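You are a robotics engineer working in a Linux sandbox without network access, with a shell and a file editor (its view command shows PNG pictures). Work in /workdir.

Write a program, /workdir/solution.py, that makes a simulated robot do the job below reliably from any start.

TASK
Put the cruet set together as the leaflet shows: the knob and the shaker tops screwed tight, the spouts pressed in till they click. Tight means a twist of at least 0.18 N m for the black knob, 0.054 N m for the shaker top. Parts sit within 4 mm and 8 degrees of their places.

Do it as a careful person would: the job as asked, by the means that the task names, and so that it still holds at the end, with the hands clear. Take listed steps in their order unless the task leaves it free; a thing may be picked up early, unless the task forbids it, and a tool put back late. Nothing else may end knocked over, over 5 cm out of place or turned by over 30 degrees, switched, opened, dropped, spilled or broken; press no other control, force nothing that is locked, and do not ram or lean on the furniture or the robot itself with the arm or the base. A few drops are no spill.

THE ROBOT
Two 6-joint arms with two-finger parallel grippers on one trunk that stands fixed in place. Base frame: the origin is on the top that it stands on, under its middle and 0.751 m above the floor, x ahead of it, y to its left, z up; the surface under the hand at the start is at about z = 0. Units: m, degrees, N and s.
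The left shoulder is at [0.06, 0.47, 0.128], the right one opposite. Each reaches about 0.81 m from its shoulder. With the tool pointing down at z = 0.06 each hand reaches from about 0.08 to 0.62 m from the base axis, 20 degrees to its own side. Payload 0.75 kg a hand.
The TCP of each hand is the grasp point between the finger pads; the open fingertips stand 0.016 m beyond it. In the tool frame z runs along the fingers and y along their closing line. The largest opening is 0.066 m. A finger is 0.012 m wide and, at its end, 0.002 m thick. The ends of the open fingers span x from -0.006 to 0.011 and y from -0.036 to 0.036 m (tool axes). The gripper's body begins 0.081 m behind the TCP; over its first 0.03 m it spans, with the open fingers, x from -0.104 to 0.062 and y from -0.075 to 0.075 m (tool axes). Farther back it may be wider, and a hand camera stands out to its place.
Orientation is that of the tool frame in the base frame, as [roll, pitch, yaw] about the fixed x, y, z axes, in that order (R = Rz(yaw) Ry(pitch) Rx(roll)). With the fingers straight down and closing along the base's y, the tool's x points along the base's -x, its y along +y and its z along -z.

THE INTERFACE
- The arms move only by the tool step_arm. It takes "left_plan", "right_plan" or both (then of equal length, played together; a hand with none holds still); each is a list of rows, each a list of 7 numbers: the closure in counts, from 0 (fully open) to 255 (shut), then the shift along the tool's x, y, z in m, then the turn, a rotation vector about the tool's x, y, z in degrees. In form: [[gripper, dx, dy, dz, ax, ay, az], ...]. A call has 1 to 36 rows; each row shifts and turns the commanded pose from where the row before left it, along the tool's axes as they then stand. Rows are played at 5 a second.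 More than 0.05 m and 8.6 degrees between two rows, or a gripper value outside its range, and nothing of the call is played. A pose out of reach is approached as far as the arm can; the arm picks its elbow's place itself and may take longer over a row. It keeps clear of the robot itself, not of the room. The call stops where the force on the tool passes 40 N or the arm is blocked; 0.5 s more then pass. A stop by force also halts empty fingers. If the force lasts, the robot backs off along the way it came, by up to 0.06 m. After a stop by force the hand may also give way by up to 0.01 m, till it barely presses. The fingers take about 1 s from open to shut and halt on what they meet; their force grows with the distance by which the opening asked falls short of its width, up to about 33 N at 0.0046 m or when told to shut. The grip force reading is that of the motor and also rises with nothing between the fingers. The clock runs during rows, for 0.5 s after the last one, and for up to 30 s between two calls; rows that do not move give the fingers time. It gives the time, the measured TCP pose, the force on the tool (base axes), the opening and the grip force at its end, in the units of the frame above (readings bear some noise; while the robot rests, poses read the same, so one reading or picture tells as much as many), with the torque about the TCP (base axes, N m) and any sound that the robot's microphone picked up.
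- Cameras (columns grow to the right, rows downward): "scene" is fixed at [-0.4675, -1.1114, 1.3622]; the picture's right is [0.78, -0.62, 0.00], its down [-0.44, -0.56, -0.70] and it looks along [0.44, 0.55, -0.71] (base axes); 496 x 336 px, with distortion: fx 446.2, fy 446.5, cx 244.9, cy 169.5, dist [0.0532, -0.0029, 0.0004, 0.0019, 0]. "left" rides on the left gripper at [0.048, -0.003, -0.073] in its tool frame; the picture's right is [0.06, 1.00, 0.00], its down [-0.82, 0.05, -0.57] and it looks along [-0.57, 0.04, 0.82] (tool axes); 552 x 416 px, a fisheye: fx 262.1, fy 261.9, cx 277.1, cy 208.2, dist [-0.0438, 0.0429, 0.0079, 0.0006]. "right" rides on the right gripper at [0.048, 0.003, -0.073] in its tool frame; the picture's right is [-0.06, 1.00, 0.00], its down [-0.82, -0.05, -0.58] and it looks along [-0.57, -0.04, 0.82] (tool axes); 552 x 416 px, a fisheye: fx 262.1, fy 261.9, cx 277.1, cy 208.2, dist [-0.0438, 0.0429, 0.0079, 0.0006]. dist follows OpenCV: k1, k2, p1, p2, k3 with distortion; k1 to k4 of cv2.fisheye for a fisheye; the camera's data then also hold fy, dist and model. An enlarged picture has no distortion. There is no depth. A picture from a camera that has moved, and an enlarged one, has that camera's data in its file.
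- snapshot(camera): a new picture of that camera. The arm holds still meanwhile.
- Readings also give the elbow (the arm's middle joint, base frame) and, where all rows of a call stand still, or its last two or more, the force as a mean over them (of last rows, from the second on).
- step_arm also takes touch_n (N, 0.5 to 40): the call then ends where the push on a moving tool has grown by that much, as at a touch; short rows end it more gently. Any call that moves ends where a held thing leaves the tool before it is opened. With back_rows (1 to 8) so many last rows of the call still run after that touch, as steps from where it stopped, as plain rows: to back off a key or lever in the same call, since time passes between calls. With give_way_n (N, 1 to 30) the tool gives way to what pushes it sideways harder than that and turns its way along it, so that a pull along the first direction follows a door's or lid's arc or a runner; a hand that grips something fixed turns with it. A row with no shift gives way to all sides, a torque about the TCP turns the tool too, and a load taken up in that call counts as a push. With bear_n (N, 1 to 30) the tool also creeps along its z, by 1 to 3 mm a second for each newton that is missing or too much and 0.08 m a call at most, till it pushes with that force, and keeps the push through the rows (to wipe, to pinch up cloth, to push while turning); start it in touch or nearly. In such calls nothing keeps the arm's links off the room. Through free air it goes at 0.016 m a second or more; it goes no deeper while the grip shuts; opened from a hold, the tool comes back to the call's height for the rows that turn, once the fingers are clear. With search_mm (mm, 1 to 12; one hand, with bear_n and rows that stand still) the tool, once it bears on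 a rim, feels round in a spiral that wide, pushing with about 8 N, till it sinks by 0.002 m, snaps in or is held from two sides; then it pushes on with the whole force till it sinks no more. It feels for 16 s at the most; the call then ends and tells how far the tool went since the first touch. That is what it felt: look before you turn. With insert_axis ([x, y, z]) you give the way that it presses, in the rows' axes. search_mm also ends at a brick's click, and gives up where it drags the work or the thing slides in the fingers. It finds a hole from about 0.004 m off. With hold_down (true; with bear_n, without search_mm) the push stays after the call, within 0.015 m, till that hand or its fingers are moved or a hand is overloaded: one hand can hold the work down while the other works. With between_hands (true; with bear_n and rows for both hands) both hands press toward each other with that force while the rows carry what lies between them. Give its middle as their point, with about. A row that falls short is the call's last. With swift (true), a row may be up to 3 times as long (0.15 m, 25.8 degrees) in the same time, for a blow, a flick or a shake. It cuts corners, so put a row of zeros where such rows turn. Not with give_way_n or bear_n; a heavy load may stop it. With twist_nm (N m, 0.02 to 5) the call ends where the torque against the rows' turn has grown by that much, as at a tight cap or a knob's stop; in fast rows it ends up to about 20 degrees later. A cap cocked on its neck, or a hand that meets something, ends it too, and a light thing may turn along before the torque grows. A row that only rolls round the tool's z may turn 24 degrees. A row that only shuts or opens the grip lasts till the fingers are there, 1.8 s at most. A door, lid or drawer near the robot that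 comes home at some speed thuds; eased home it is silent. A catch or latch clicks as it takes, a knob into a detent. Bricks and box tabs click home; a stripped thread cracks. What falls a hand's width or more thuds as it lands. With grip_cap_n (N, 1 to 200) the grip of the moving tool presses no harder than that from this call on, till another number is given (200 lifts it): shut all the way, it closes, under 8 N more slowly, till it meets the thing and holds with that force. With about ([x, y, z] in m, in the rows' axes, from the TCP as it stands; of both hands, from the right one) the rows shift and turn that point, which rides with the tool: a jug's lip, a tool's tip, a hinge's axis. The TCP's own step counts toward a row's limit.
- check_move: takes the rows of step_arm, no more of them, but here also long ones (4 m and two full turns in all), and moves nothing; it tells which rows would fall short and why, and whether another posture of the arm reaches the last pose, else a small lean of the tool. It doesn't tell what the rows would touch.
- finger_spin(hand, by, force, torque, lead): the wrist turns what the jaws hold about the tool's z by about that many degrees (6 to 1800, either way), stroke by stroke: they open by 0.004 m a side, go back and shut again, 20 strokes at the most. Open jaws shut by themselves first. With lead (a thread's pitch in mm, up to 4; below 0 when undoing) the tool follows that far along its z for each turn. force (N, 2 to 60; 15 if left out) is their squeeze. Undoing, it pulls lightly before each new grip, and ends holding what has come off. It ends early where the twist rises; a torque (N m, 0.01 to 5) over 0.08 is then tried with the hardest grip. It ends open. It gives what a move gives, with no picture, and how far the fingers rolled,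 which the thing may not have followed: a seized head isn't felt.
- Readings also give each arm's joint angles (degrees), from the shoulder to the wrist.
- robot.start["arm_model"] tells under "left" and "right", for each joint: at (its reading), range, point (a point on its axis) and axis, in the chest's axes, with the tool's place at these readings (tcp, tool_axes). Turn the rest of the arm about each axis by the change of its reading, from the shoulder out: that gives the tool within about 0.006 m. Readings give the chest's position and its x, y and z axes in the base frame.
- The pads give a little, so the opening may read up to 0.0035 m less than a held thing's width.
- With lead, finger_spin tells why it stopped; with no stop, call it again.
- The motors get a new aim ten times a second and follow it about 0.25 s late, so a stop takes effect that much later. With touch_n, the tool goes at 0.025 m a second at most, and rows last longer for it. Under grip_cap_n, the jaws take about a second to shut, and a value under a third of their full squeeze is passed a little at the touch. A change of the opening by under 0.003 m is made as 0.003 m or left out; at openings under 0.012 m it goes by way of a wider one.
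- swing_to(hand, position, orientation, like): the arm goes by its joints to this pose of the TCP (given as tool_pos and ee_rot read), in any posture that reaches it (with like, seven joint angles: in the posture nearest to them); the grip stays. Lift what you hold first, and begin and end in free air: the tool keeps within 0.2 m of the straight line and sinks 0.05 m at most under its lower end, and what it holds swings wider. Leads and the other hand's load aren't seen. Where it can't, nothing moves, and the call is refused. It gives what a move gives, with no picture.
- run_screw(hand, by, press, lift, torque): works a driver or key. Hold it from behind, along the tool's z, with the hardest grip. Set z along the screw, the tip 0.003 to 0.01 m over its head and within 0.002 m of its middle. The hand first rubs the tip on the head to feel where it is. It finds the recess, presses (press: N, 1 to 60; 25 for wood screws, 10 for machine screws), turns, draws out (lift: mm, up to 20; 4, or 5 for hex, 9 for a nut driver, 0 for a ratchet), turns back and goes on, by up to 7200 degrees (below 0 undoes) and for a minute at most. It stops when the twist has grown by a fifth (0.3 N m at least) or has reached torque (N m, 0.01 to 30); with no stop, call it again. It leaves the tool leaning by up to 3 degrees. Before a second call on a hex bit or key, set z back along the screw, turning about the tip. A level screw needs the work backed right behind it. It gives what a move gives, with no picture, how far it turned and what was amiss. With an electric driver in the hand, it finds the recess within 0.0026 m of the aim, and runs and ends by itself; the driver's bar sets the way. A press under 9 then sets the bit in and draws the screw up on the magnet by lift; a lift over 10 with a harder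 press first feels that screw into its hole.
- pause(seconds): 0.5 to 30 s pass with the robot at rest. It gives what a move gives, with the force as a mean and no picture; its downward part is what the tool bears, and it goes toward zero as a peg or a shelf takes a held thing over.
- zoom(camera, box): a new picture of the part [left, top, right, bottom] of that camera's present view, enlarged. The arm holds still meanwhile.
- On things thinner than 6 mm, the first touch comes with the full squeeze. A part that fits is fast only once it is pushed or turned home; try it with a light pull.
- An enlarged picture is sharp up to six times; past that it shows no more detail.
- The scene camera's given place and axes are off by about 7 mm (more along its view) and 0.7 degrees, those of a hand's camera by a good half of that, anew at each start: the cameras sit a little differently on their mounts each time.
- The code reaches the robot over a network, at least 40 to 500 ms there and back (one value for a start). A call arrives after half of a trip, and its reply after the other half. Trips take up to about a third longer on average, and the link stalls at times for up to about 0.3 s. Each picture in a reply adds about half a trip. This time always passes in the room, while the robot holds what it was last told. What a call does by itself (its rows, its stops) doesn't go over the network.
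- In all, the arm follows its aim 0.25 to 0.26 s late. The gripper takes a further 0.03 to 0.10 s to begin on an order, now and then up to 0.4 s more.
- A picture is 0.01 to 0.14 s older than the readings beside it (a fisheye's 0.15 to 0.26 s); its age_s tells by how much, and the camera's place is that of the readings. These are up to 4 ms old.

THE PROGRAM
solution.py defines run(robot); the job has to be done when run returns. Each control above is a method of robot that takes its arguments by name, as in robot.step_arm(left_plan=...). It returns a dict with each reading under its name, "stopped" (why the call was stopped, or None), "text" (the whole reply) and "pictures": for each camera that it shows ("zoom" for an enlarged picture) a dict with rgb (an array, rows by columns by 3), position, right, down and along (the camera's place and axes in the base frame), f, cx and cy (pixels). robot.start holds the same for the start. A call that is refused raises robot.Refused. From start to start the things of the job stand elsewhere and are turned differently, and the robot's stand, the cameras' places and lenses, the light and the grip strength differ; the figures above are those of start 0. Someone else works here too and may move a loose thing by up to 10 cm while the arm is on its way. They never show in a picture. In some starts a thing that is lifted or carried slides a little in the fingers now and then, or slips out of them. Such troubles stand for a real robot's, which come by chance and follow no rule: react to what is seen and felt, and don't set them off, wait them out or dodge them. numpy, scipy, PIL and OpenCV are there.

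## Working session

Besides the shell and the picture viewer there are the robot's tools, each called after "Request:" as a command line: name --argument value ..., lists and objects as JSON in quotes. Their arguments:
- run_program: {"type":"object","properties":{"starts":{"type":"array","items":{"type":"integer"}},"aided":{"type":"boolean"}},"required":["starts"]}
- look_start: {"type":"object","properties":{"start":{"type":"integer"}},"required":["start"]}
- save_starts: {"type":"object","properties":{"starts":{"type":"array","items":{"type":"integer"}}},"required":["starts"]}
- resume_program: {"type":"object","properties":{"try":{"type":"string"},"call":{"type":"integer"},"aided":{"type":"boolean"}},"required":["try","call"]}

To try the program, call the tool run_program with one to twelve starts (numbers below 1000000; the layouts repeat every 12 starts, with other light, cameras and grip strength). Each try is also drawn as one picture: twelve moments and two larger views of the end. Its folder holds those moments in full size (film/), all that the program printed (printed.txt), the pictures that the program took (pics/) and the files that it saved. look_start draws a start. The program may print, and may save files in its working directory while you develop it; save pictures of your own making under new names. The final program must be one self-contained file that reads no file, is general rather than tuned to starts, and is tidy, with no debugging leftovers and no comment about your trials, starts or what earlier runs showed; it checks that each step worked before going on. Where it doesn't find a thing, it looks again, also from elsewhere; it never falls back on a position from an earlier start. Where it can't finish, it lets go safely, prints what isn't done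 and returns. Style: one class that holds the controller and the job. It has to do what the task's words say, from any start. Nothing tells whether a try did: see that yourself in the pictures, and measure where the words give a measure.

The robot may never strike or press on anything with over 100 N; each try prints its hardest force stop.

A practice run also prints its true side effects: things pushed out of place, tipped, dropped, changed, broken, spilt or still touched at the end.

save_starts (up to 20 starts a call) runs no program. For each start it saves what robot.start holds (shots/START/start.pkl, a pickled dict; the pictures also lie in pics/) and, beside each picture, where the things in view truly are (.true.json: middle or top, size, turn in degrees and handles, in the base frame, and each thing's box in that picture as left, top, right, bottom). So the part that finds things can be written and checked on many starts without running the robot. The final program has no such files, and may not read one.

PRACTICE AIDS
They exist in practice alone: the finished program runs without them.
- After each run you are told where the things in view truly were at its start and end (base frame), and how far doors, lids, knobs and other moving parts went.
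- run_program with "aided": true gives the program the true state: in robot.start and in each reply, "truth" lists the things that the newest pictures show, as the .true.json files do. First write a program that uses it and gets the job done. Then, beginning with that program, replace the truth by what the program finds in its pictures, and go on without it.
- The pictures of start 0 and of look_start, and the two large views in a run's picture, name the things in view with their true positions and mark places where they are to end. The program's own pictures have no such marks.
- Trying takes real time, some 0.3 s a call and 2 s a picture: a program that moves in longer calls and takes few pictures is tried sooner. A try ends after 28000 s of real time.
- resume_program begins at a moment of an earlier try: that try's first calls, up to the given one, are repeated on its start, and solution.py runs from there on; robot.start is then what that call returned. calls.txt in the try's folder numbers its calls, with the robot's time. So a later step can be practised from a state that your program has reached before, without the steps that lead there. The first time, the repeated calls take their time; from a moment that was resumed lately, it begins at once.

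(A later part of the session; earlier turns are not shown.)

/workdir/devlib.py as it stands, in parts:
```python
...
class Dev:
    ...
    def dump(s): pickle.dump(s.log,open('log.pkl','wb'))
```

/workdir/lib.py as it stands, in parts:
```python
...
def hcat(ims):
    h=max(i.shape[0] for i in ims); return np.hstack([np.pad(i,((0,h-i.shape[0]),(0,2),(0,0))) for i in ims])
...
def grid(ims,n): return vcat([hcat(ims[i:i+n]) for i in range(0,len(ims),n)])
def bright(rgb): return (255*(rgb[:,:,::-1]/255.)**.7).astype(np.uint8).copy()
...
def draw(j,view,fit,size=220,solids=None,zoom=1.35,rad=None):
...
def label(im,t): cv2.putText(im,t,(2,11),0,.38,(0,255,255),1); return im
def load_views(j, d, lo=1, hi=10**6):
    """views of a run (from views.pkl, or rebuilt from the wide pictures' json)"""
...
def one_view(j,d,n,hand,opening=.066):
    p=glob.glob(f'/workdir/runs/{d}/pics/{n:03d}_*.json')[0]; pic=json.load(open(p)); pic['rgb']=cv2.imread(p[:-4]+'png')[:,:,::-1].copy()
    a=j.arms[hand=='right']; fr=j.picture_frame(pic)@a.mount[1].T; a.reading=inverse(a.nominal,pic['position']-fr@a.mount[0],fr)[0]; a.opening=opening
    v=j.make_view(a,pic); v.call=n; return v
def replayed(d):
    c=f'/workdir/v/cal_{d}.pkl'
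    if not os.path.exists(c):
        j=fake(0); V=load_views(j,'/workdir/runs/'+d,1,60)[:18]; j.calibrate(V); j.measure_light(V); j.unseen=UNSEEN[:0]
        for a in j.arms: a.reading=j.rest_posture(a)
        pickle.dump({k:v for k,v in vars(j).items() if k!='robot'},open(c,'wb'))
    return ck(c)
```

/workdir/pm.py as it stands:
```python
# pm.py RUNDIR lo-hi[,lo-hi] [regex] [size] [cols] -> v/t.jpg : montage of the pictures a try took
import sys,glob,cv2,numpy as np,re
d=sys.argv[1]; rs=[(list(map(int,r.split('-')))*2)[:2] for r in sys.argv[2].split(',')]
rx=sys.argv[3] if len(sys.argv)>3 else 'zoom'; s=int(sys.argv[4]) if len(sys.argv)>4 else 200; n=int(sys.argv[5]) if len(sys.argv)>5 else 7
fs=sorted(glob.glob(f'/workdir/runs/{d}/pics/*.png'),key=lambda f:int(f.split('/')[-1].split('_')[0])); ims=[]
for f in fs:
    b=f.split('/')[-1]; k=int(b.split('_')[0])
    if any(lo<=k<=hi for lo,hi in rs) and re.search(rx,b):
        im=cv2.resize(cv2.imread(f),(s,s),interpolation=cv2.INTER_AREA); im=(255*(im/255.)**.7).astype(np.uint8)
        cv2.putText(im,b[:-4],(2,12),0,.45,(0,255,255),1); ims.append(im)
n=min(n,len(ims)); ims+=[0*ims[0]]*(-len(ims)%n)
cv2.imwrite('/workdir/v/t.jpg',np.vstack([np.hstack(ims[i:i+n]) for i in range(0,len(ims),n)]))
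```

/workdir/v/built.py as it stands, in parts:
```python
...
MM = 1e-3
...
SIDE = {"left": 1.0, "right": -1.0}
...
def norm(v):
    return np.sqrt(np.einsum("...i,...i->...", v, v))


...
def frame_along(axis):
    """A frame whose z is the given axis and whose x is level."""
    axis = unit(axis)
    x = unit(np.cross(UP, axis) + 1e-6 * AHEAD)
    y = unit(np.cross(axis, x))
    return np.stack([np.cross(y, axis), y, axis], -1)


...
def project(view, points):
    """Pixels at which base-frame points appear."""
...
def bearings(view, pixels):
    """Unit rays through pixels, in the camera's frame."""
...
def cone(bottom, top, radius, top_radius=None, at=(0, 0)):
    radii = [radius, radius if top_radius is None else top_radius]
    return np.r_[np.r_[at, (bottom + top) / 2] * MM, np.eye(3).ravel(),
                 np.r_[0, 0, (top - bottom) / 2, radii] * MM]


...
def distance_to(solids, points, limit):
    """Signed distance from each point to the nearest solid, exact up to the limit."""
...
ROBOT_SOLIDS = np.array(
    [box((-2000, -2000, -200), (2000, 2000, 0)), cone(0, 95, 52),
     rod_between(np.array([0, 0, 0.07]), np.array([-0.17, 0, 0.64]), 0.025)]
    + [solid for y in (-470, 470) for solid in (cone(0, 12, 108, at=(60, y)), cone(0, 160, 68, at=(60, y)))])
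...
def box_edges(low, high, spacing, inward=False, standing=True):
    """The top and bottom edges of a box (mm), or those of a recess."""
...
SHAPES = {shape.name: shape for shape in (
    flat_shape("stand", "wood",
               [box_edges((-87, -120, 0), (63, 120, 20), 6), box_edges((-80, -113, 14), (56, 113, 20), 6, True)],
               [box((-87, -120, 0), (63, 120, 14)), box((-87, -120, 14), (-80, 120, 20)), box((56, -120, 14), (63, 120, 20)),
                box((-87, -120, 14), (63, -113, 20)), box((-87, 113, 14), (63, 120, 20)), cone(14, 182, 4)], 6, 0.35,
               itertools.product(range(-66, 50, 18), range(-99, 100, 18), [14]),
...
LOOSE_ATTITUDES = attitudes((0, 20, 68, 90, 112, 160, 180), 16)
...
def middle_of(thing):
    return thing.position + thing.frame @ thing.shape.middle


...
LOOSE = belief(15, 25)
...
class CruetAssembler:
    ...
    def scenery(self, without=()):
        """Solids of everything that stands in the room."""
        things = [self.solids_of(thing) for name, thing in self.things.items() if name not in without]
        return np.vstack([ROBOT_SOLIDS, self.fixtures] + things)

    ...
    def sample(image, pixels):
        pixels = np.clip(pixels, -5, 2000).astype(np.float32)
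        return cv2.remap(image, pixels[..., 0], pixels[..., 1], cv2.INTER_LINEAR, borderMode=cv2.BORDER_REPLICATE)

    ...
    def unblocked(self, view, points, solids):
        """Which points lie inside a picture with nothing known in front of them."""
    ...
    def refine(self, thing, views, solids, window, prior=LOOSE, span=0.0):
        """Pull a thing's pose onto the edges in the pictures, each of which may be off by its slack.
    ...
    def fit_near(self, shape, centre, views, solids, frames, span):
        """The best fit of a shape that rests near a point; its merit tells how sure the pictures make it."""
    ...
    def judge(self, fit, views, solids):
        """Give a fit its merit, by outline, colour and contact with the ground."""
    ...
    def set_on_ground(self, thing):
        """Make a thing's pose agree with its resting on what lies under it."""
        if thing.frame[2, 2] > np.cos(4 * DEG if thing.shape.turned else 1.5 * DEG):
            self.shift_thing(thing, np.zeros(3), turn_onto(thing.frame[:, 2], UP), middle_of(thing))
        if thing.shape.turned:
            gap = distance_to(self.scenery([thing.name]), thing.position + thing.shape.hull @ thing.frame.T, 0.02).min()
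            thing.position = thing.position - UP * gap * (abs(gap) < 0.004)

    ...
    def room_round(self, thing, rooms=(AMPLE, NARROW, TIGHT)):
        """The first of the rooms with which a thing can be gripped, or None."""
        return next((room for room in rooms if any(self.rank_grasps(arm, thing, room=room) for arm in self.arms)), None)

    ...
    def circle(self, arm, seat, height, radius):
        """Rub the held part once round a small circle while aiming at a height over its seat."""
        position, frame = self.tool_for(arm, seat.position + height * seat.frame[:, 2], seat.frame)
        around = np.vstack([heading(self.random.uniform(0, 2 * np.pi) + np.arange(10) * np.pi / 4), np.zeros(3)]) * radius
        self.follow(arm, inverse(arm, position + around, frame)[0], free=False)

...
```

```bash
cd /workdir; cat src/c_vision.py
```

```text
    # ------------------------------------------------------------------ fitting shapes to pictures

    @staticmethod
    def pixel_size(view, point):
        """Width of a pixel at a point, in metres."""
        across = frame_along(point - view.centre)[:, :2].T * MM
        return MM / norm(project(view, point + across) - project(view, point)).mean()

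    @staticmethod
    def tones(rgb):
        """Log brightness and two log colour ratios."""
        mix = np.array([[0.3, 0.5, 0.2], [1.0, -1.0, 0.0], [0.0, -1.0, 1.0]], np.float32)
        return np.log(rgb.astype(np.float32) + 10) @ mix.T

    @staticmethod
    def tint_match(view, tones, tint):
        """How much more pixels look like a tint than like the table or the boards, from 0 to 1."""
        def likeness(name):
            offset = (tones - view.arm.light - TINTS[name][0]) / TINTS[name][1]
            return 1 / (1 + dot(offset, offset) / 8) ** 4

        own = likeness(tint)
        return own / (own + likeness("table") + likeness("board") * (tint != "board") + 0.07)

    @staticmethod
    def sample(image, pixels):
        pixels = np.clip(pixels, -5, 2000).astype(np.float32)
        return cv2.remap(image, pixels[..., 0], pixels[..., 1], cv2.INTER_LINEAR, borderMode=cv2.BORDER_REPLICATE)

    @staticmethod
    def view_balls(view):
        """Balls of both arms as they stood when a picture was taken."""
        found = []
        for arm, reading, opening in view.postures:
            position, frame, _, points = arm_frames(arm, reading + arm.errors[:6])
            balls = hand_balls(opening)
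            if arm is view.arm:
                balls = balls[:2 * len(FINGER_BALLS)]
            balls[:, :3] = position + balls[:, :3] @ frame.T
            links = np.vstack([np.linspace(points[1], points[2], 8), np.linspace(points[2], points[3], 8)[:-1]])
            found += [balls * [1, 1, 1, 1.15] + [0, 0, 0, MM], np.c_[links, np.full(len(links), 0.035)]]
        return np.vstack(found)

    def unblocked(self, view, points, solids):
        """Which points lie inside a picture with nothing known in front of them."""
        pixels, offset = project(view, points), points - view.centre
        depth = norm(offset)
        rays = offset / depth[:, None]
        clear = ((pixels > 3) & (pixels < np.array(view.size) - 4)).all(1) & (rays @ view.frame[:, 2] > 0.42)
        if not clear.any():
            return clear
        balls = self.view_balls(view)
        towards = balls[:, :3] - view.centre
        along = rays @ towards.T
        covered = (dot(towards, towards) - along ** 2 < balls[:, 3] ** 2) & (along > 0) & (along < depth[:, None] + 2 * MM)
        clear &= ~covered.any(1)
        clear[clear] = ~hidden_by(solids, view.centre, points[clear])
        return clear

    def patch(self, view, centre, radius, step):
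        """The picture redrawn on a square that faces the camera, with the points of that square."""
        axes = frame_along(centre - view.centre)
        marks = np.arange(-int(radius / step), int(radius / step) + 1) * step
        points = centre + marks[None, :, None] * axes[:, 0] + marks[:, None, None] * axes[:, 1]
        blur = 0.45 * step / self.pixel_size(view, centre)
        image = cv2.GaussianBlur(view.rgb, (0, 0), blur) if blur > 0.6 else view.rgb
        return self.tones(self.sample(image, project(view, points))), points, axes

    @staticmethod
    def edge_directions(tones):
        """For each pixel the doubled angle of its edge, as a vector that is longer for a clearer edge."""
        smooth = cv2.GaussianBlur(tones, (0, 0), 0.7) * np.float32([1, 1.6, 1.6])
        gx, gy = (cv2.Sobel(smooth, -1, *order, scale=0.125) for order in ((1, 0), (0, 1)))
        power = dot(gx, gx) + dot(gy, gy)
        scale = 1 / (power + 0.35 * cv2.GaussianBlur(power, (0, 0), 2.0) + 0.02 ** 2)
        return np.dstack([(dot(gx, gx) - dot(gy, gy)) * scale, 2 * dot(gx, gy) * scale])

    def search(self, shape, centre, views, frames, span, solids, heights, count=3):
        """Best poses of a shape near a point, by edge and tint votes; its lowest point lies within heights."""
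        step = shape.spacing / 2.2
        moves = ball_grid(span, 2 * step)
        slide = int(span / step) + 1
        total = np.zeros((len(frames), len(moves)), np.float32)
        for view in views:
            tones, square, axes = self.patch(view, centre, (shape.reach + span) * 1.15 + 4 * step, step)
            size, depth = len(square), norm(centre - view.centre)
            coarse = square[::4, ::4] + (view.centre - square[::4, ::4]) * (shape.reach * 0.6 / depth)
            clear = self.unblocked(view, coarse.reshape(-1, 3), solids).reshape(coarse.shape[:2])
            if not clear.any():
                continue
            clear = np.kron(clear, np.ones((4, 4), np.float32))[2:, 2:]
            clear = np.pad(clear, (0, 2), "edge")[:size, :size]
            maps = np.dstack([self.edge_directions(tones), np.full((size, size), -0.2)]) * clear[..., None]
            tints = np.dstack([(self.tint_match(view, tones, tint) - 0.3) * clear for tint in shape.tints])

            def windows(image, points):
                local = (points + centre - view.centre) @ axes
                corner = np.rint(local[:, :2] / local[:, 2:] * depth / step).astype(int) + size // 2 - slide
                corner = np.clip(corner, 0, size - 2 * slide - 1)
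                strips = np.lib.stride_tricks.sliding_window_view(image, (2 * slide + 1, 2 * slide + 1), (1, 2))
                return strips[:, corner[:, 1], corner[:, 0]].reshape(-1, (2 * slide + 1) ** 2)

            maps, tints = (np.ascontiguousarray(np.moveaxis(image, 2, 0), np.float32) for image in (maps, tints))
            eyes = (view.centre - centre) @ frames + shape.middle
            local = (moves + centre - view.centre) @ axes
            cell = np.clip(np.rint(local[:, :2] / local[:, 2:] * depth / step).astype(int) + slide, 0, 2 * slide)
            cell = cell[:, 1] * (2 * slide + 1) + cell[:, 0]
            trust = min(1.0, 1.1 * MM / self.pixel_size(view, centre))
            for k, (points, tangents, weights) in enumerate(zip(*outline(shape, eyes))):
                shown = weights > 0
                along = tangents[shown] @ frames[k].T @ axes
                angle = 2 * np.arctan2(along[:, 1], along[:, 0])
                mix = np.float32([-np.cos(angle), -np.sin(angle), np.ones_like(angle)] * weights[shown])
                votes = mix.ravel() @ windows(maps, (points[shown] - shape.middle) @ frames[k].T)
                skin = shape.skin
                area = skin[:, 6] * dot(unit(eyes[k] - skin[:, :3]), skin[:, 3:6]) / (shape.spacing * TINT_BAND)
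                skin, area = skin[area > 0], area[area > 0]
                mix = np.float32(area * (skin[:, 7] == np.arange(len(tints))[:, None]))
                votes += mix.ravel() @ windows(tints, (skin[:, :3] - shape.middle) @ frames[k].T)
                votes = cv2.dilate(votes.reshape(2 * slide + 1, -1), np.ones((3, 3)), iterations=int(slack_of(view) / step + 0.3))
                total[k] += trust * votes.ravel()[cell]
        lowest = ((shape.hull - shape.middle) @ frames[:, 2].T).min(0)
        lowest = centre[2] + moves[:, 2] + lowest[:, None]
        total[(lowest < heights[0] - 1.5 * step) | (lowest > heights[1] + 1.5 * step)] = -1e6
        poses = []
        for _ in range(count):
            k, m = np.unravel_index(total.argmax(), total.shape)
            poses.append(Record(shape=shape, position=centre + moves[m] - frames[k] @ shape.middle, frame=frames[k]))
            axis = 2 if shape.turned else 0
            alike = frames[:, :, axis] @ frames[k, :, axis] > np.cos(25 * DEG)
            total[np.ix_(alike, norm(moves - moves[m]) < 6 * MM)] = -1e6
        return poses

    def find_edges(self, view, image, points, tangents, window, grain):
        """For outline samples: the direction across, the offset to the best edge, and its strength."""
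        across = unit(np.cross(tangents, points - view.centre))
        pixels = project(view, points)
        side, ahead = ((project(view, points + grain * way) - pixels) for way in (across, tangents))
        half = int(2.2 * window / grain) + 2
        marks = np.arange(-half, half + 1)
        line = pixels[:, None] + marks[:, None] * side[:, None]
        lines = [self.sample(image, line + k * ahead[:, None]).astype(np.float32) for k in (-2, -1, 0, 1, 2)]
        behind, tones, beyond = (self.tones(sum(part) / len(part)) * np.float32([1, 1.6, 1.6])
                                 for part in (lines[:2], lines, lines[3:]))
        change, askew = norm(tones[:, 2:] - tones[:, :-2]), norm(beyond - behind)[:, 2:-2]
        before, here, after = change[:, :-2], change[:, 1:-1], change[:, 2:]
        offsets = (marks[2:-2] + 0.5 * (after - before) / np.maximum(2 * here - before - after, 1e-6)) * grain
        clutter = 0.06 ** 2 + 2 * askew ** 2 + 0.1 * change.max(1)[:, None] ** 2
        strength = (here >= before) * (here > after) * here ** 2 / (here ** 2 + clutter)
        best = np.arange(len(points)), (strength * np.exp(-0.5 * np.minimum((offsets / window) ** 2, 50))).argmax(1)
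        return across, np.clip(offsets[best], -3 * window, 3 * window), np.minimum(1.15 * strength[best], 1)

    def seen_outline(self, thing, view, solids):
        """Points, tangents and weights of the part of a thing's outline that a picture should show."""
        eye = (view.centre - thing.position) @ thing.frame
        points, tangents, weights = (part[0] for part in outline(thing.shape, eye[None]))
        points, shown = thing.position + points @ thing.frame.T, weights > 0
        shown[shown] = self.unblocked(view, points[shown], solids)
        return points[shown], tangents[shown] @ thing.frame.T, weights[shown]

    def edge_votes(self, thing, view, solids, span):
        """How well a thing's outline lies on a picture's edges for a square of shifts across the line of sight."""
        points, tangents, weights = self.seen_outline(thing, view, solids)
        if len(points) < 6:
            return np.zeros((1, 1), np.float32), np.zeros((1, 1, 3)), np.eye(3)[:, :2]
        middle = points.mean(0)
        pixel, axes = self.pixel_size(view, middle), frame_along(middle - view.centre)[:, :2]
        step = max(0.5 * MM, pixel, span / 16)
        marks = np.arange(-int(span / step), int(span / step) + 1) * step
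        shifts = marks[:, None, None] * axes[:, 0] + marks[:, None] * axes[:, 1]
        small = cv2.resize(view.rgb, None, fx=pixel / step, fy=pixel / step, interpolation=cv2.INTER_AREA)
        pixels = (project(view, points[:, None] + shifts.reshape(-1, 3)) + 0.5) * pixel / step - 0.5
        along = project(view, points + MM * tangents) - project(view, points)
        angle = 2 * np.arctan2(along[:, 1], along[:, 0])
        votes = -np.einsum("kn,nmk->m", np.array([np.cos(angle), np.sin(angle)]) * weights,
                           self.sample(self.edge_directions(self.tones(small)), pixels))
        return np.float32(np.maximum(votes, 0)).reshape(shifts.shape[:2]), shifts, axes / step

    def slide(self, thing, views, solids, span, prior):
        """The shift of a thing, and a further one for each picture, that lay its outline best on their edges."""
        moves = ball_grid(span, max(0.5 * MM, span / 10))
        total, found = np.zeros(len(moves)), []
        for view in views:
            votes, shifts, axes = self.edge_votes(thing, view, solids, span + 3 * slack_of(view))
            across = unit(axes.T)
            firmness = across.T @ np.linalg.inv(across @ view.slack @ across.T) @ across
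            loose = cv2.dilate(votes, np.uint8(dot(shifts @ firmness, shifts) < 2.5))
            total += loose[tuple(np.clip(np.rint(moves @ axes).astype(int) + len(votes) // 2, 0, len(votes) - 1).T)]
            found.append((votes.ravel(), shifts.reshape(-1, 3), across.T @ across, firmness))
        move = moves[((total + 1) * np.exp(-0.02 * dot(moves @ prior[:3, :3], moves))).argmax()]
        extras = []
        for votes, shifts, flatten, firmness in found:
            rest = shifts - move @ flatten
            extras.append(rest[((votes + 1) * np.exp(-0.05 * dot(rest @ firmness, rest))).argmax()] * (votes.size > 1))
        return move, extras

    def refine(self, thing, views, solids, window, prior=LOOSE, span=0.0):
        """Pull a thing's pose onto the edges in the pictures, each of which may be off by its slack.

        The prior is a 6 x 6 information matrix for shift and turn about the shape's middle.
        """
        moved, shifts = np.zeros(6), np.zeros((len(views), 3))
        if span or max(map(slack_of, views)) > MM:
            moved[:3], shifts = self.slide(thing, views, solids, span, prior)
        shape, frame, sights = thing.shape, thing.frame, []
        position, middle = thing.position + moved[:3], middle_of(thing) + moved[:3]
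        for view, shift in zip(views, shifts):
            pixel = self.pixel_size(view, middle)
            grain = max(0.7 * pixel, 0.25 * MM)
            sights.append(Record(view=view, grain=grain, shift=shift, image=view.rgb if grain < 1.3 * pixel
                                 else cv2.GaussianBlur(view.rgb, (0, 0), 0.45 * grain / pixel)))
        for round_ in range(8):
            information, pull = prior.copy(), -prior @ moved
            for sight in sights:
                view, reach = sight.view, max(window * 0.72 ** round_, 0.45 * MM, 1.1 * sight.grain)
                eye = (view.centre - position - sight.shift) @ frame
                points, tangents, weights = (part[0] for part in outline(shape, eye[None]))
                points, tangents = position + points @ frame.T, tangents @ frame.T
                if round_ in (0, 4):
                    sight.clear = weights > 0
                    sight.clear[sight.clear] = self.unblocked(view, points[sight.clear], solids)
                shown = sight.clear & (weights > 0)
                own, tug, sight.tally = np.zeros((6, 6)), np.zeros(6), (0, 0, 0)
                if shown.sum() >= 4:
                    across, offsets, strength = self.find_edges(view, sight.image, points[shown] + sight.shift,
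                                                                tangents[shown], reach, sight.grain)
                    near = np.exp(-0.25 * (offsets / reach) ** 2)
                    rows = np.hstack([across, np.cross(points[shown] - middle, across)])
                    weighted = rows.T * weights[shown] * strength * near / (0.6 * MM + sight.grain) ** 2
                    own, tug = weighted @ rows, weighted @ offsets
                    sight.tally = (weights[shown] @ (strength * near ** 2), weights[shown].sum(), weights.sum())
                firmness = np.linalg.inv(view.slack)
                sight.slack = np.linalg.inv(own[:3, :3] + firmness)
                taken = sight.slack @ (tug[:3] - firmness @ sight.shift)
                sight.shift, sight.follows = sight.shift + taken, sight.slack @ own[:3]
                information += own - own[:, :3] @ sight.follows
                pull += tug - own[:, :3] @ taken
            step = np.linalg.solve(information, pull)
            for sight in sights:
                sight.shift = sight.shift - sight.follows @ step
            moved += step
            middle, frame = middle + step[:3], turn(step[3:]) @ frame
            position = middle - frame @ shape.middle
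        tally = np.array([sight.tally for sight in sights], float).reshape(-1, 3)
        return Record(shape=shape, position=position, frame=frame, spread=np.linalg.inv(information), tally=tally,
                      shifts=[(sight.shift, sight.slack) for sight in sights],
                      support=tally[:, 0].sum() / (tally[:, 1].sum() + 3),
                      sightings=(tally[:, 1] / (tally[:, 2] + 1e-9)).sum())
```

```bash
cd /workdir; cat > t_116b.py <<'EOF'
from lib import *
d='061_start116'; j=replayed(d)
sh=SHAPES['spout']; ims=[]
for pair in [(627,629),(752,756),(793,795),(1232,1234),(1370,1372)]:
    V=[one_view(j,d,n,'right') for n in pair]; j.things={}
    f=j.fit_near(sh,np.array([-.058,-.3,.012]),V,j.scenery(),LOOSE_ATTITUDES,0.011); f.name='spout 1'
    fr=frame_along([.38,-.86,-.35]); g=j.refine(Record(shape=sh,frame=fr,position=np.array([-.058,-.3,.012])-fr@sh.middle),V,j.scenery(),2*MM,LOOSE,.012); g.name=f.name;j.judge(g,V,j.scenery())
    for f in (f,g):
      j.things={f.name:f}
      ims+=[draw(j,v,f,solids=j.scenery([f.name])) for v in V]
      f.frame=frame_along(f.frame[:,2])
      print(pair,middle_of(f)/MM,f.frame[:,2],f.merit,f.support,'gap',distance_to(j.scenery([f.name]),f.position+sh.hull@f.frame.T,.02).min()/MM); j.set_on_ground(f); print(j.room_round(f))
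cv2.imwrite('v/t.jpg',grid(ims,4))
EOF
python3 t_116b.py
```

```text
(627, 629) [ -64.81 -310.52   14.43] [ 0.64 -0.77 -0.01] 0.18629515377823982 0.4093387797041849 gap -0.6995167875616659
(0.006, 0.0015)
(627, 629) [ -67.33 -310.37   12.14] [ 0.41 -0.87 -0.28] 0.12289373055313299 0.32520720864702873 gap -2.5050343820759156
(0.006, 0.0015)
(752, 756) [ -65.69 -310.41   12.82] [ 0.63 -0.78 -0.07] 0.21067700439278467 0.3938867956236724 gap -0.7123265381994981
(0.006, 0.0015)
(752, 756) [ -70.37 -301.45   16.55] [ 0.39 -0.88 -0.26] 0.11218436294315046 0.387321755604286 gap 4.856698819781791
(0.006, 0.0015)
(793, 795) [ -63.89 -310.17   14.15] [ 0.66 -0.75  0.  ] 0.18620387275405556 0.4237877918952413 gap -0.009328906691224992
(0.006, 0.0015)
(793, 795) [ -67.3  -310.29   11.04] [ 0.37 -0.87 -0.32] 0.11303113954436633 0.31385895750460535 gap -2.5208058100557316
(0.006, 0.0015)
(1232, 1234) [ -65.09 -310.8    13.47] [ 0.62 -0.79 -0.05] 0.1965140611876813 0.40868036085852627 gap -1.3273308950791651
(0.006, 0.0015)
(1232, 1234) [ -67.08 -308.75   11.98] [ 0.42 -0.86 -0.27] 0.15530301348109346 0.34057930546004783 gap -0.8267294022991367
(0.006, 0.0015)
(1370, 1372) [ -65.05 -311.4    12.41] [ 0.6  -0.8  -0.01] 0.16743584735498832 0.4047003573739848 gap -2.2226640145252827
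(0.006, 0.0015)
(1370, 1372) [ -69.56 -311.53   12.35] [ 0.35 -0.91 -0.2 ] 0.11855234394928976 0.39121681421899535 gap -4.556859797588214
(0.006, 0.0015)
```

View /workdir/v/t.jpg

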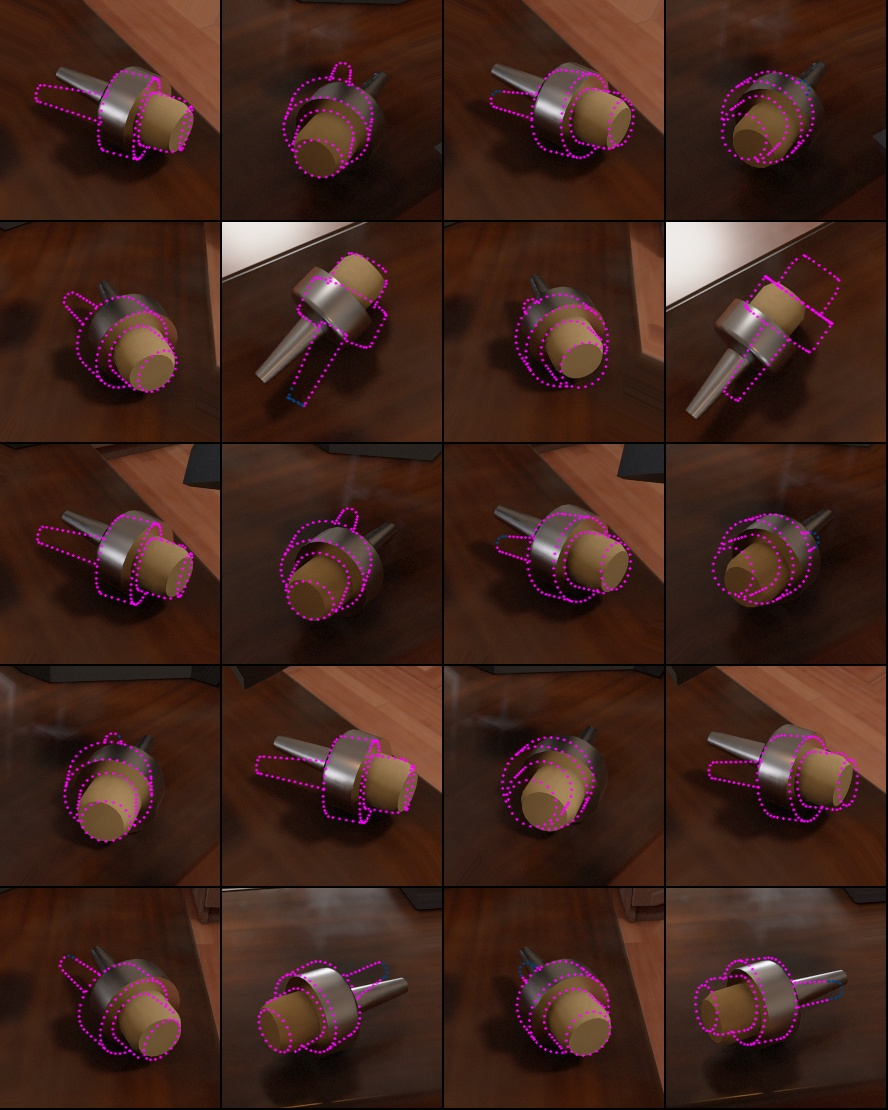

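```bash
cd /workdir; cat > t_116b.py <<'EOF'
from lib import *
d='061_start116'; j=replayed(d)
sh=SHAPES['spout']; ims=[]
for pair in [(627,629),(793,795)]:
    V=[one_view(j,d,n,'right') for n in pair]; j.things={}
    f=j.fit_near(sh,np.array([-.07,-.32,.012]),V,j.scenery(),LOOSE_ATTITUDES,0.011); f.name='spout 1'
    j.things={f.name:f}
    f.frame=frame_along(f.frame[:,2])
    print(pair,f.position/MM,middle_of(f)/MM,f.frame[:,2],f.merit,f.support,'gap',distance_to(j.scenery([f.name]),f.position+sh.hull@f.frame.T,.02).min()/MM); j.set_on_ground(f); print(j.room_round(f))
V=[v for v in load_views(j,'/workdir/runs/'+d,560,1300) if v.arm.name=='right']
P=np.array([[-.1,-.47,.04],[-.15,-.47,0.04],[-.05,-.42,0]])
V=[v for v in V if j.unblocked(v,P,ROBOT_SOLIDS[:1]).all() and norm(v.centre-P[0])<.5]
print([(v.call,(v.centre/MM).round()) for v in V])
pickle.dump([v.call for v in V],open('v/hous.pkl','wb'))
cv2.imwrite('v/t.jpg',grid([label(bright(v.rgb),str(v.call)) for v in V[:9]],3))
EOF
python3 t_116b.py
```

```text
(627, 629) [ -78.4  -292.21   13.51] [ -69.39 -314.44   12.9 ] [ 0.38 -0.93 -0.03] 0.16202080846156988 0.8024704317784831 gap -7.690141368358022
(0.006, 0.0015)
(793, 795) [ -78.12 -292.19   13.11] [ -69.07 -314.41   12.53] [ 0.38 -0.93 -0.02] 0.15696074472683016 0.8188920156919937 gap -7.651970113942669
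(0.006, 0.0015)
[(595, array([ 139., -144.,  301.])), (601, array([-118., -291.,  311.])), (732, array([ 183., -166.,  299.])), (734, array([  18., -258.,  316.])), (738, array([-100., -304.,  319.])), (917, array([ 189., -198.,  281.])), (975, array([ 218., -393.,  334.])), (1046, array([ -42., -294.,  313.])), (1048, array([ -89., -255.,  307.])), (1112, array([ 214., -392.,  316.])), (1177, array([ 173., -148.,  301.])), (1179, array([  57., -261.,  321.])), (1183, array([-109., -268.,  313.]))]
```

View /workdir/v/t.jpg

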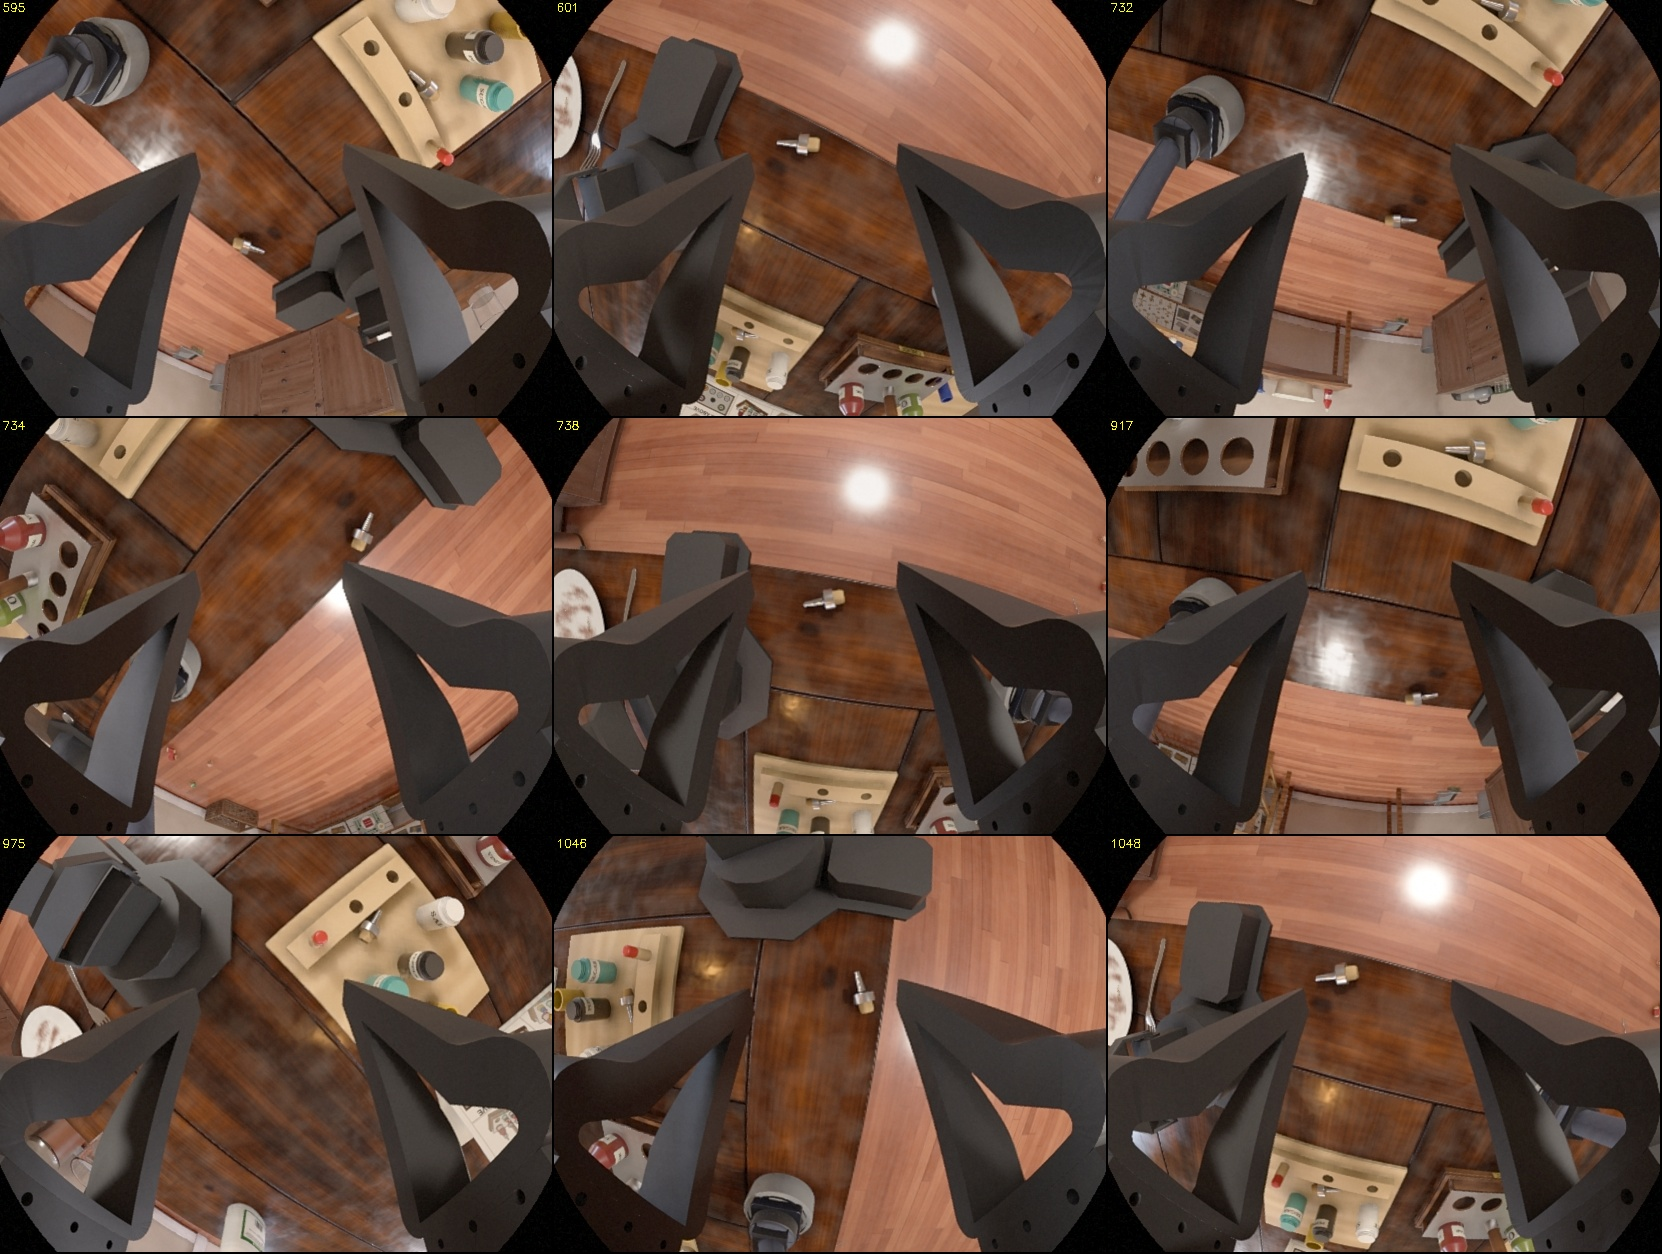

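```bash
cd /workdir; python3 pm.py 061_start116 500-1000 zoom 140 11; python3 - <<'EOF'
import json,glob,os,numpy as np
s=''
for p in sorted(glob.glob('/workdir/runs/061_start116/pics/*.json'),key=lambda p:int(os.path.basename(p).split('_')[0])):
    n,c=os.path.basename(p)[:-5].split('_')
    if 480<int(n)<1000: s+=' '+n+c[0]
print(s)
EOF
```

```text
 482z 487r 490r 492z 494z 495z 497z 498z 507z 509z 511z 513z 515z 519r 521r 523r 525r 527r 529r 531r 533r 535r 538z 541z 543z 545z 547z 549z 551z 553z 555l 557l 559l 561l 563l 565l 567l 570l 572l 575z 577z 579z 581z 583z 585z 587z 589z 593r 595r 597r 599r 601r 603r 605r 607r 609r 612z 614z 616z 618z 621z 623z 625z 627z 629z 632l 634l 636l 638l 640l 642l 644l 646l 648l 650l 655z 657z 659z 661z 664z 666z 668z 670z 673z 676z 678r 680r 682r 684r 686r 688r 690r 692r 695z 697z 699z 701z 703l 705l 707l 709l 712l 714l 716l 718l 721z 723z 725z 727z 730r 732r 734r 736r 738r 740r 742r 744r 746r 748r 752z 754z 756z 759z 761z 763z 765z 768z 770z 773l 775l 777l 779l 782l 784l 786l 788l 790l 793z 795z 797z 799z 801z 803z 805z 807z 809z 814z 816z 818z 820z 822l 824l 826l 828l 830l 832l 835z 837z 839z 841z 844z 847z 849z 851z 853r 855r 857r 859r 861r 863r 865r 867r 870z 872z 874z 876z 879l 881l 883l 886l 888l 890l 892l 894l 896l 898l 901z 903z 905z 907z 909z 911z 913z 915z 917r 919r 921r 923r 926r 928r 930r 932r 934r 936r 939z 942z 944z 946z 948z 950z 952z 954z 956z 958z 960z 965z 967z 969r 971r 973r 975r 977r 979r 981r 983r 986z 988z 990z 992z 994z 996z 998z
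```

View /workdir/v/t.jpg

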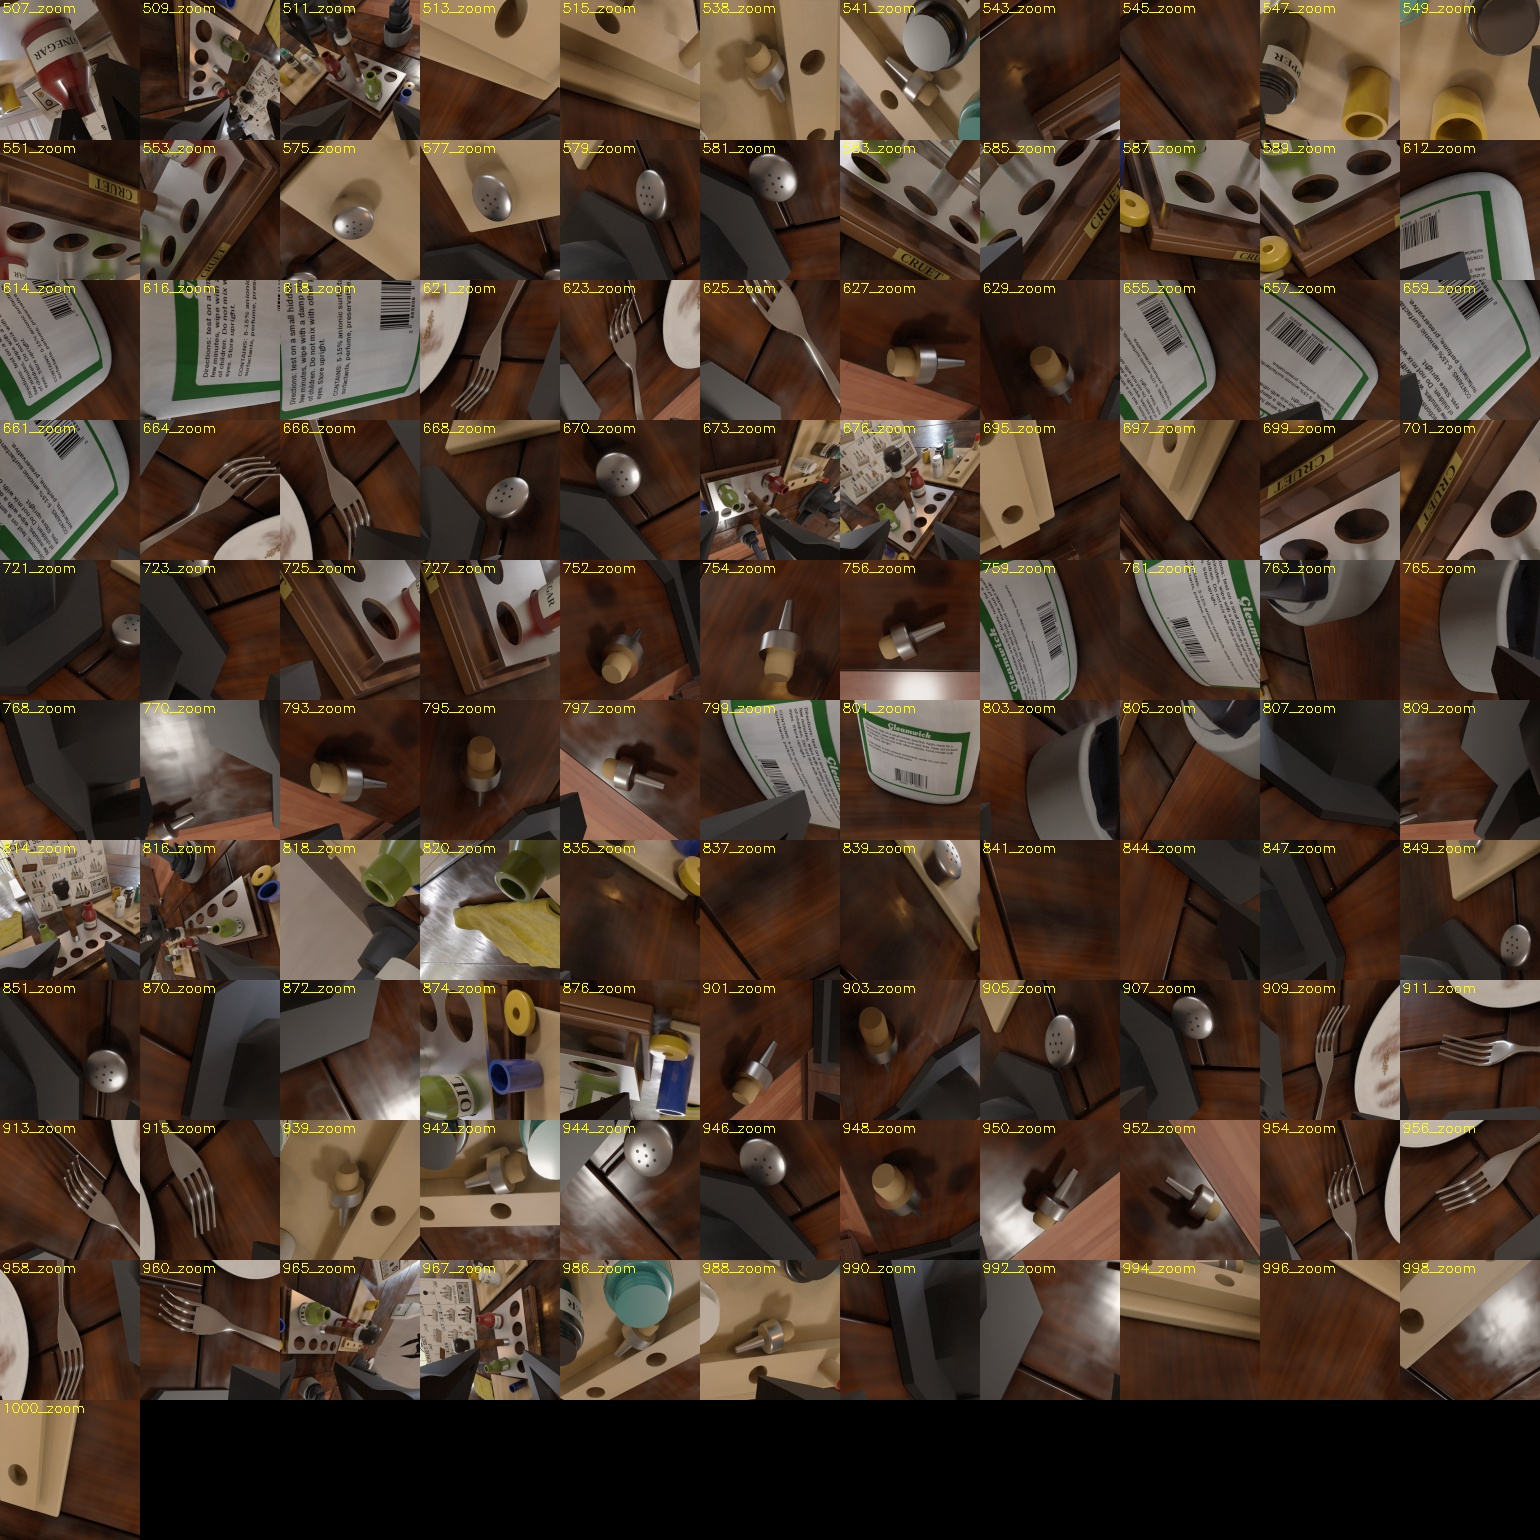

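```bash
cd /workdir; cat > t_116c.py <<'EOF'
from lib import *
d='061_start116'; j=replayed(d)
ims=[]
V=load_views(j,'/workdir/runs/'+d,560,1300)
for hand in ('right','left'):
  s=SIDE[hand]; P=np.array([[-.1,.47*s,.04],[-.12,.47*s,0.04],[-.05,.42*s,0]])
  W=[v for v in V if v.arm.name==hand and j.unblocked(v,P,ROBOT_SOLIDS[:1]).all() and norm(v.centre-P[0])<.5]
  W=[v for v in W if v.call in (595,601,734,1046,1048) or hand=='left'][:5 if hand=='right' else 4]
  for v in W:
    im=bright(v.rgb)
    for lo,hi,col in (((-135,470*s-32,0),(-20,470*s+32,62),(0,255,0)),((-135,470*s-52,0),(-20,470*s+52,10),(255,0,255))):
      for p in project(v,box_edges(lo,hi,5)[:,:3]): cv2.circle(im,tuple(np.round(p).astype(int).tolist()),0,col,-1)
    c=np.clip(project(v,P[:1])[0].astype(int),100,[452,316]); ims.append(label(cv2.resize(im[c[1]-100:c[1]+100,c[0]-100:c[0]+100],None,fx=2,fy=2),str(v.call)))
cv2.imwrite('v/t.jpg',grid(ims,3))
V=[one_view(j,d,n,'left') for n in (579,581)]; j.things={}
A=sum(np.eye(3)-np.outer(r,r) for r in [v.frame@bearings(v,[276,276]) for v in V]); b=sum((np.eye(3)-np.outer(r,r))@v.centre for v in V for r in [v.frame@bearings(v,[276,276])]); c=np.linalg.solve(A,b)
f=j.fit_near(SHAPES['top'],c,V,j.scenery(),LOOSE_ATTITUDES,0.011); f.name='top 1'; j.things={f.name:f}; print(f.position/MM,f.frame[:,2],f.merit,f.support); j.set_on_ground(f); print(j.room_round(f))
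EOF
python3 t_116c.py
```

```text
[ 96.04 347.19  18.97] [ 0.08 -0.21  0.97] 0.0366168748616211 0.2644914601223701
(0.006, 0.0015)
```

View /workdir/v/t.jpg

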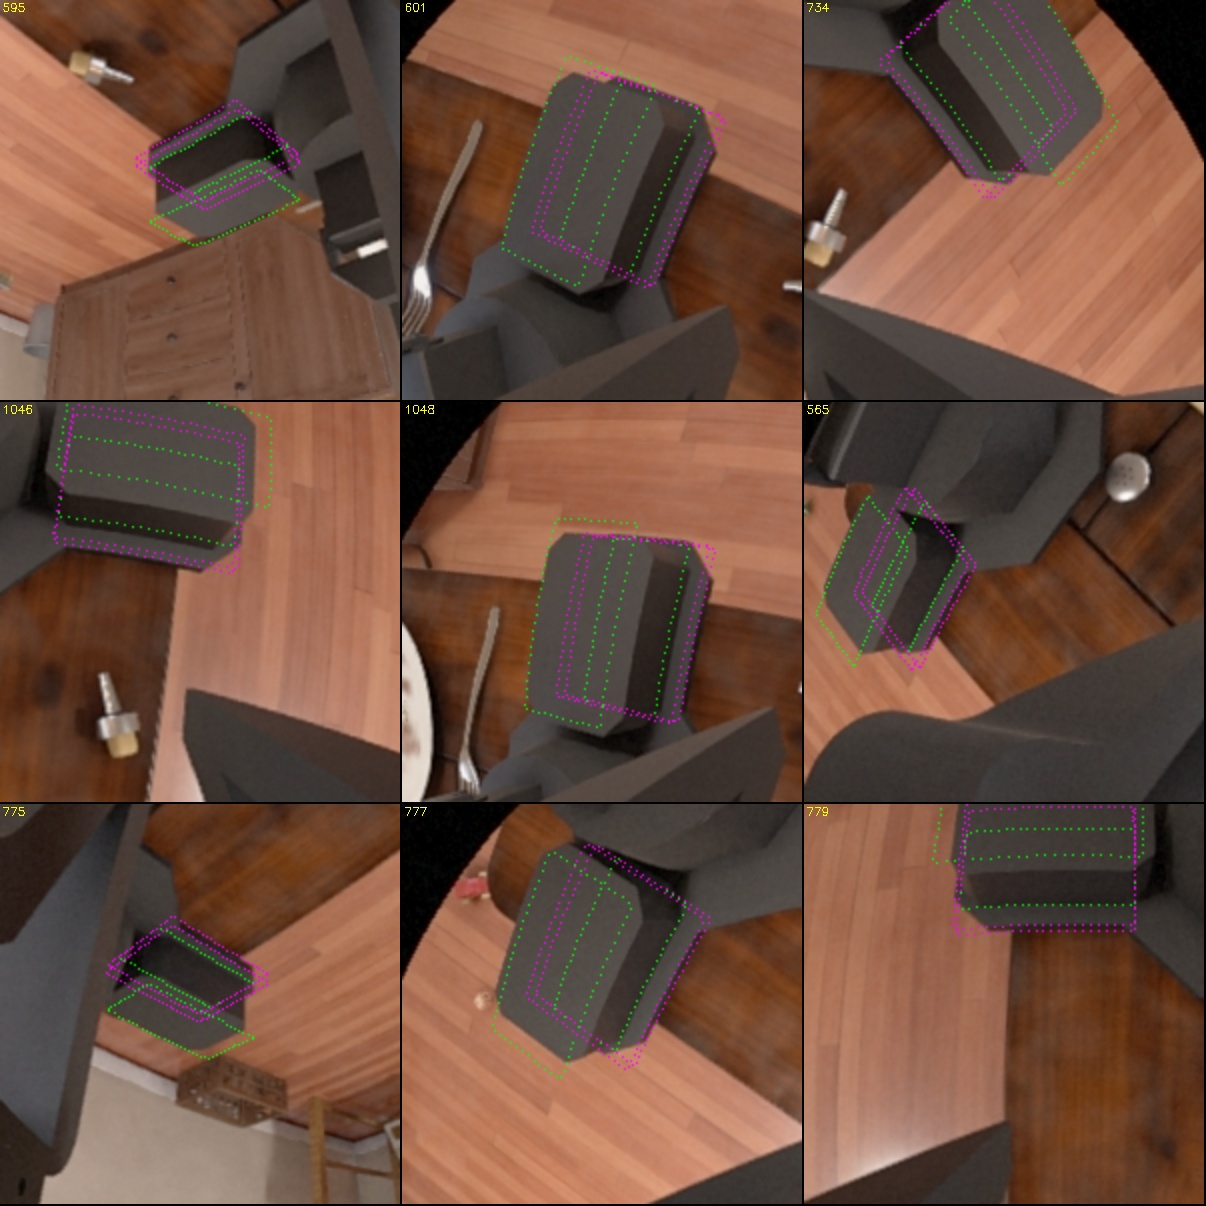

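```bash
cd /workdir; cat > t_116d.py <<'EOF'
from lib import *
d='061_start116'; j=replayed(d)
ims=[]
V=load_views(j,'/workdir/runs/'+d,1,1300)
for hand,c in (('right',(.06,-.47)),('left',(.06,.47)),('left',(0,0))):
  m=np.arange(-.16,.16,.0006); P=np.stack(np.meshgrid(c[0]-m,c[1]-m,[0.006*(c[1]!=0)],indexing='ij'),-1)[:,:,0]
  S=[]
  for v in V:
    if norm(v.centre-np.r_[c,0])<.45:
      ok=j.unblocked(v,P[::8,::8].reshape(-1,3),np.array([cone(0,160,68,at=(60,470)),cone(0,160,68,at=(60,-470)),cone(0,95,40),ROBOT_SOLIDS[2]])).reshape(P[::8,::8].shape[:2])
      ok=np.kron(ok,np.ones((8,8),bool))[:len(m),:len(m)]
      im=j.sample(v.rgb,project(v,P)).astype(np.float32); im[~ok]=np.nan; S.append(im)
  im=bright(np.nan_to_num(np.nanmedian(np.array(S[:70]),0)))
  for r in ((108,95) if c[1] else (52,45)): cv2.circle(im,(len(m)//2,)*2,int(r/.6),(0,255,0),1)
  ims.append(im)
cv2.imwrite('v/t.jpg',hcat(ims))
EOF
python3 -W ignore t_116d.py
```

```text
(no output)
```

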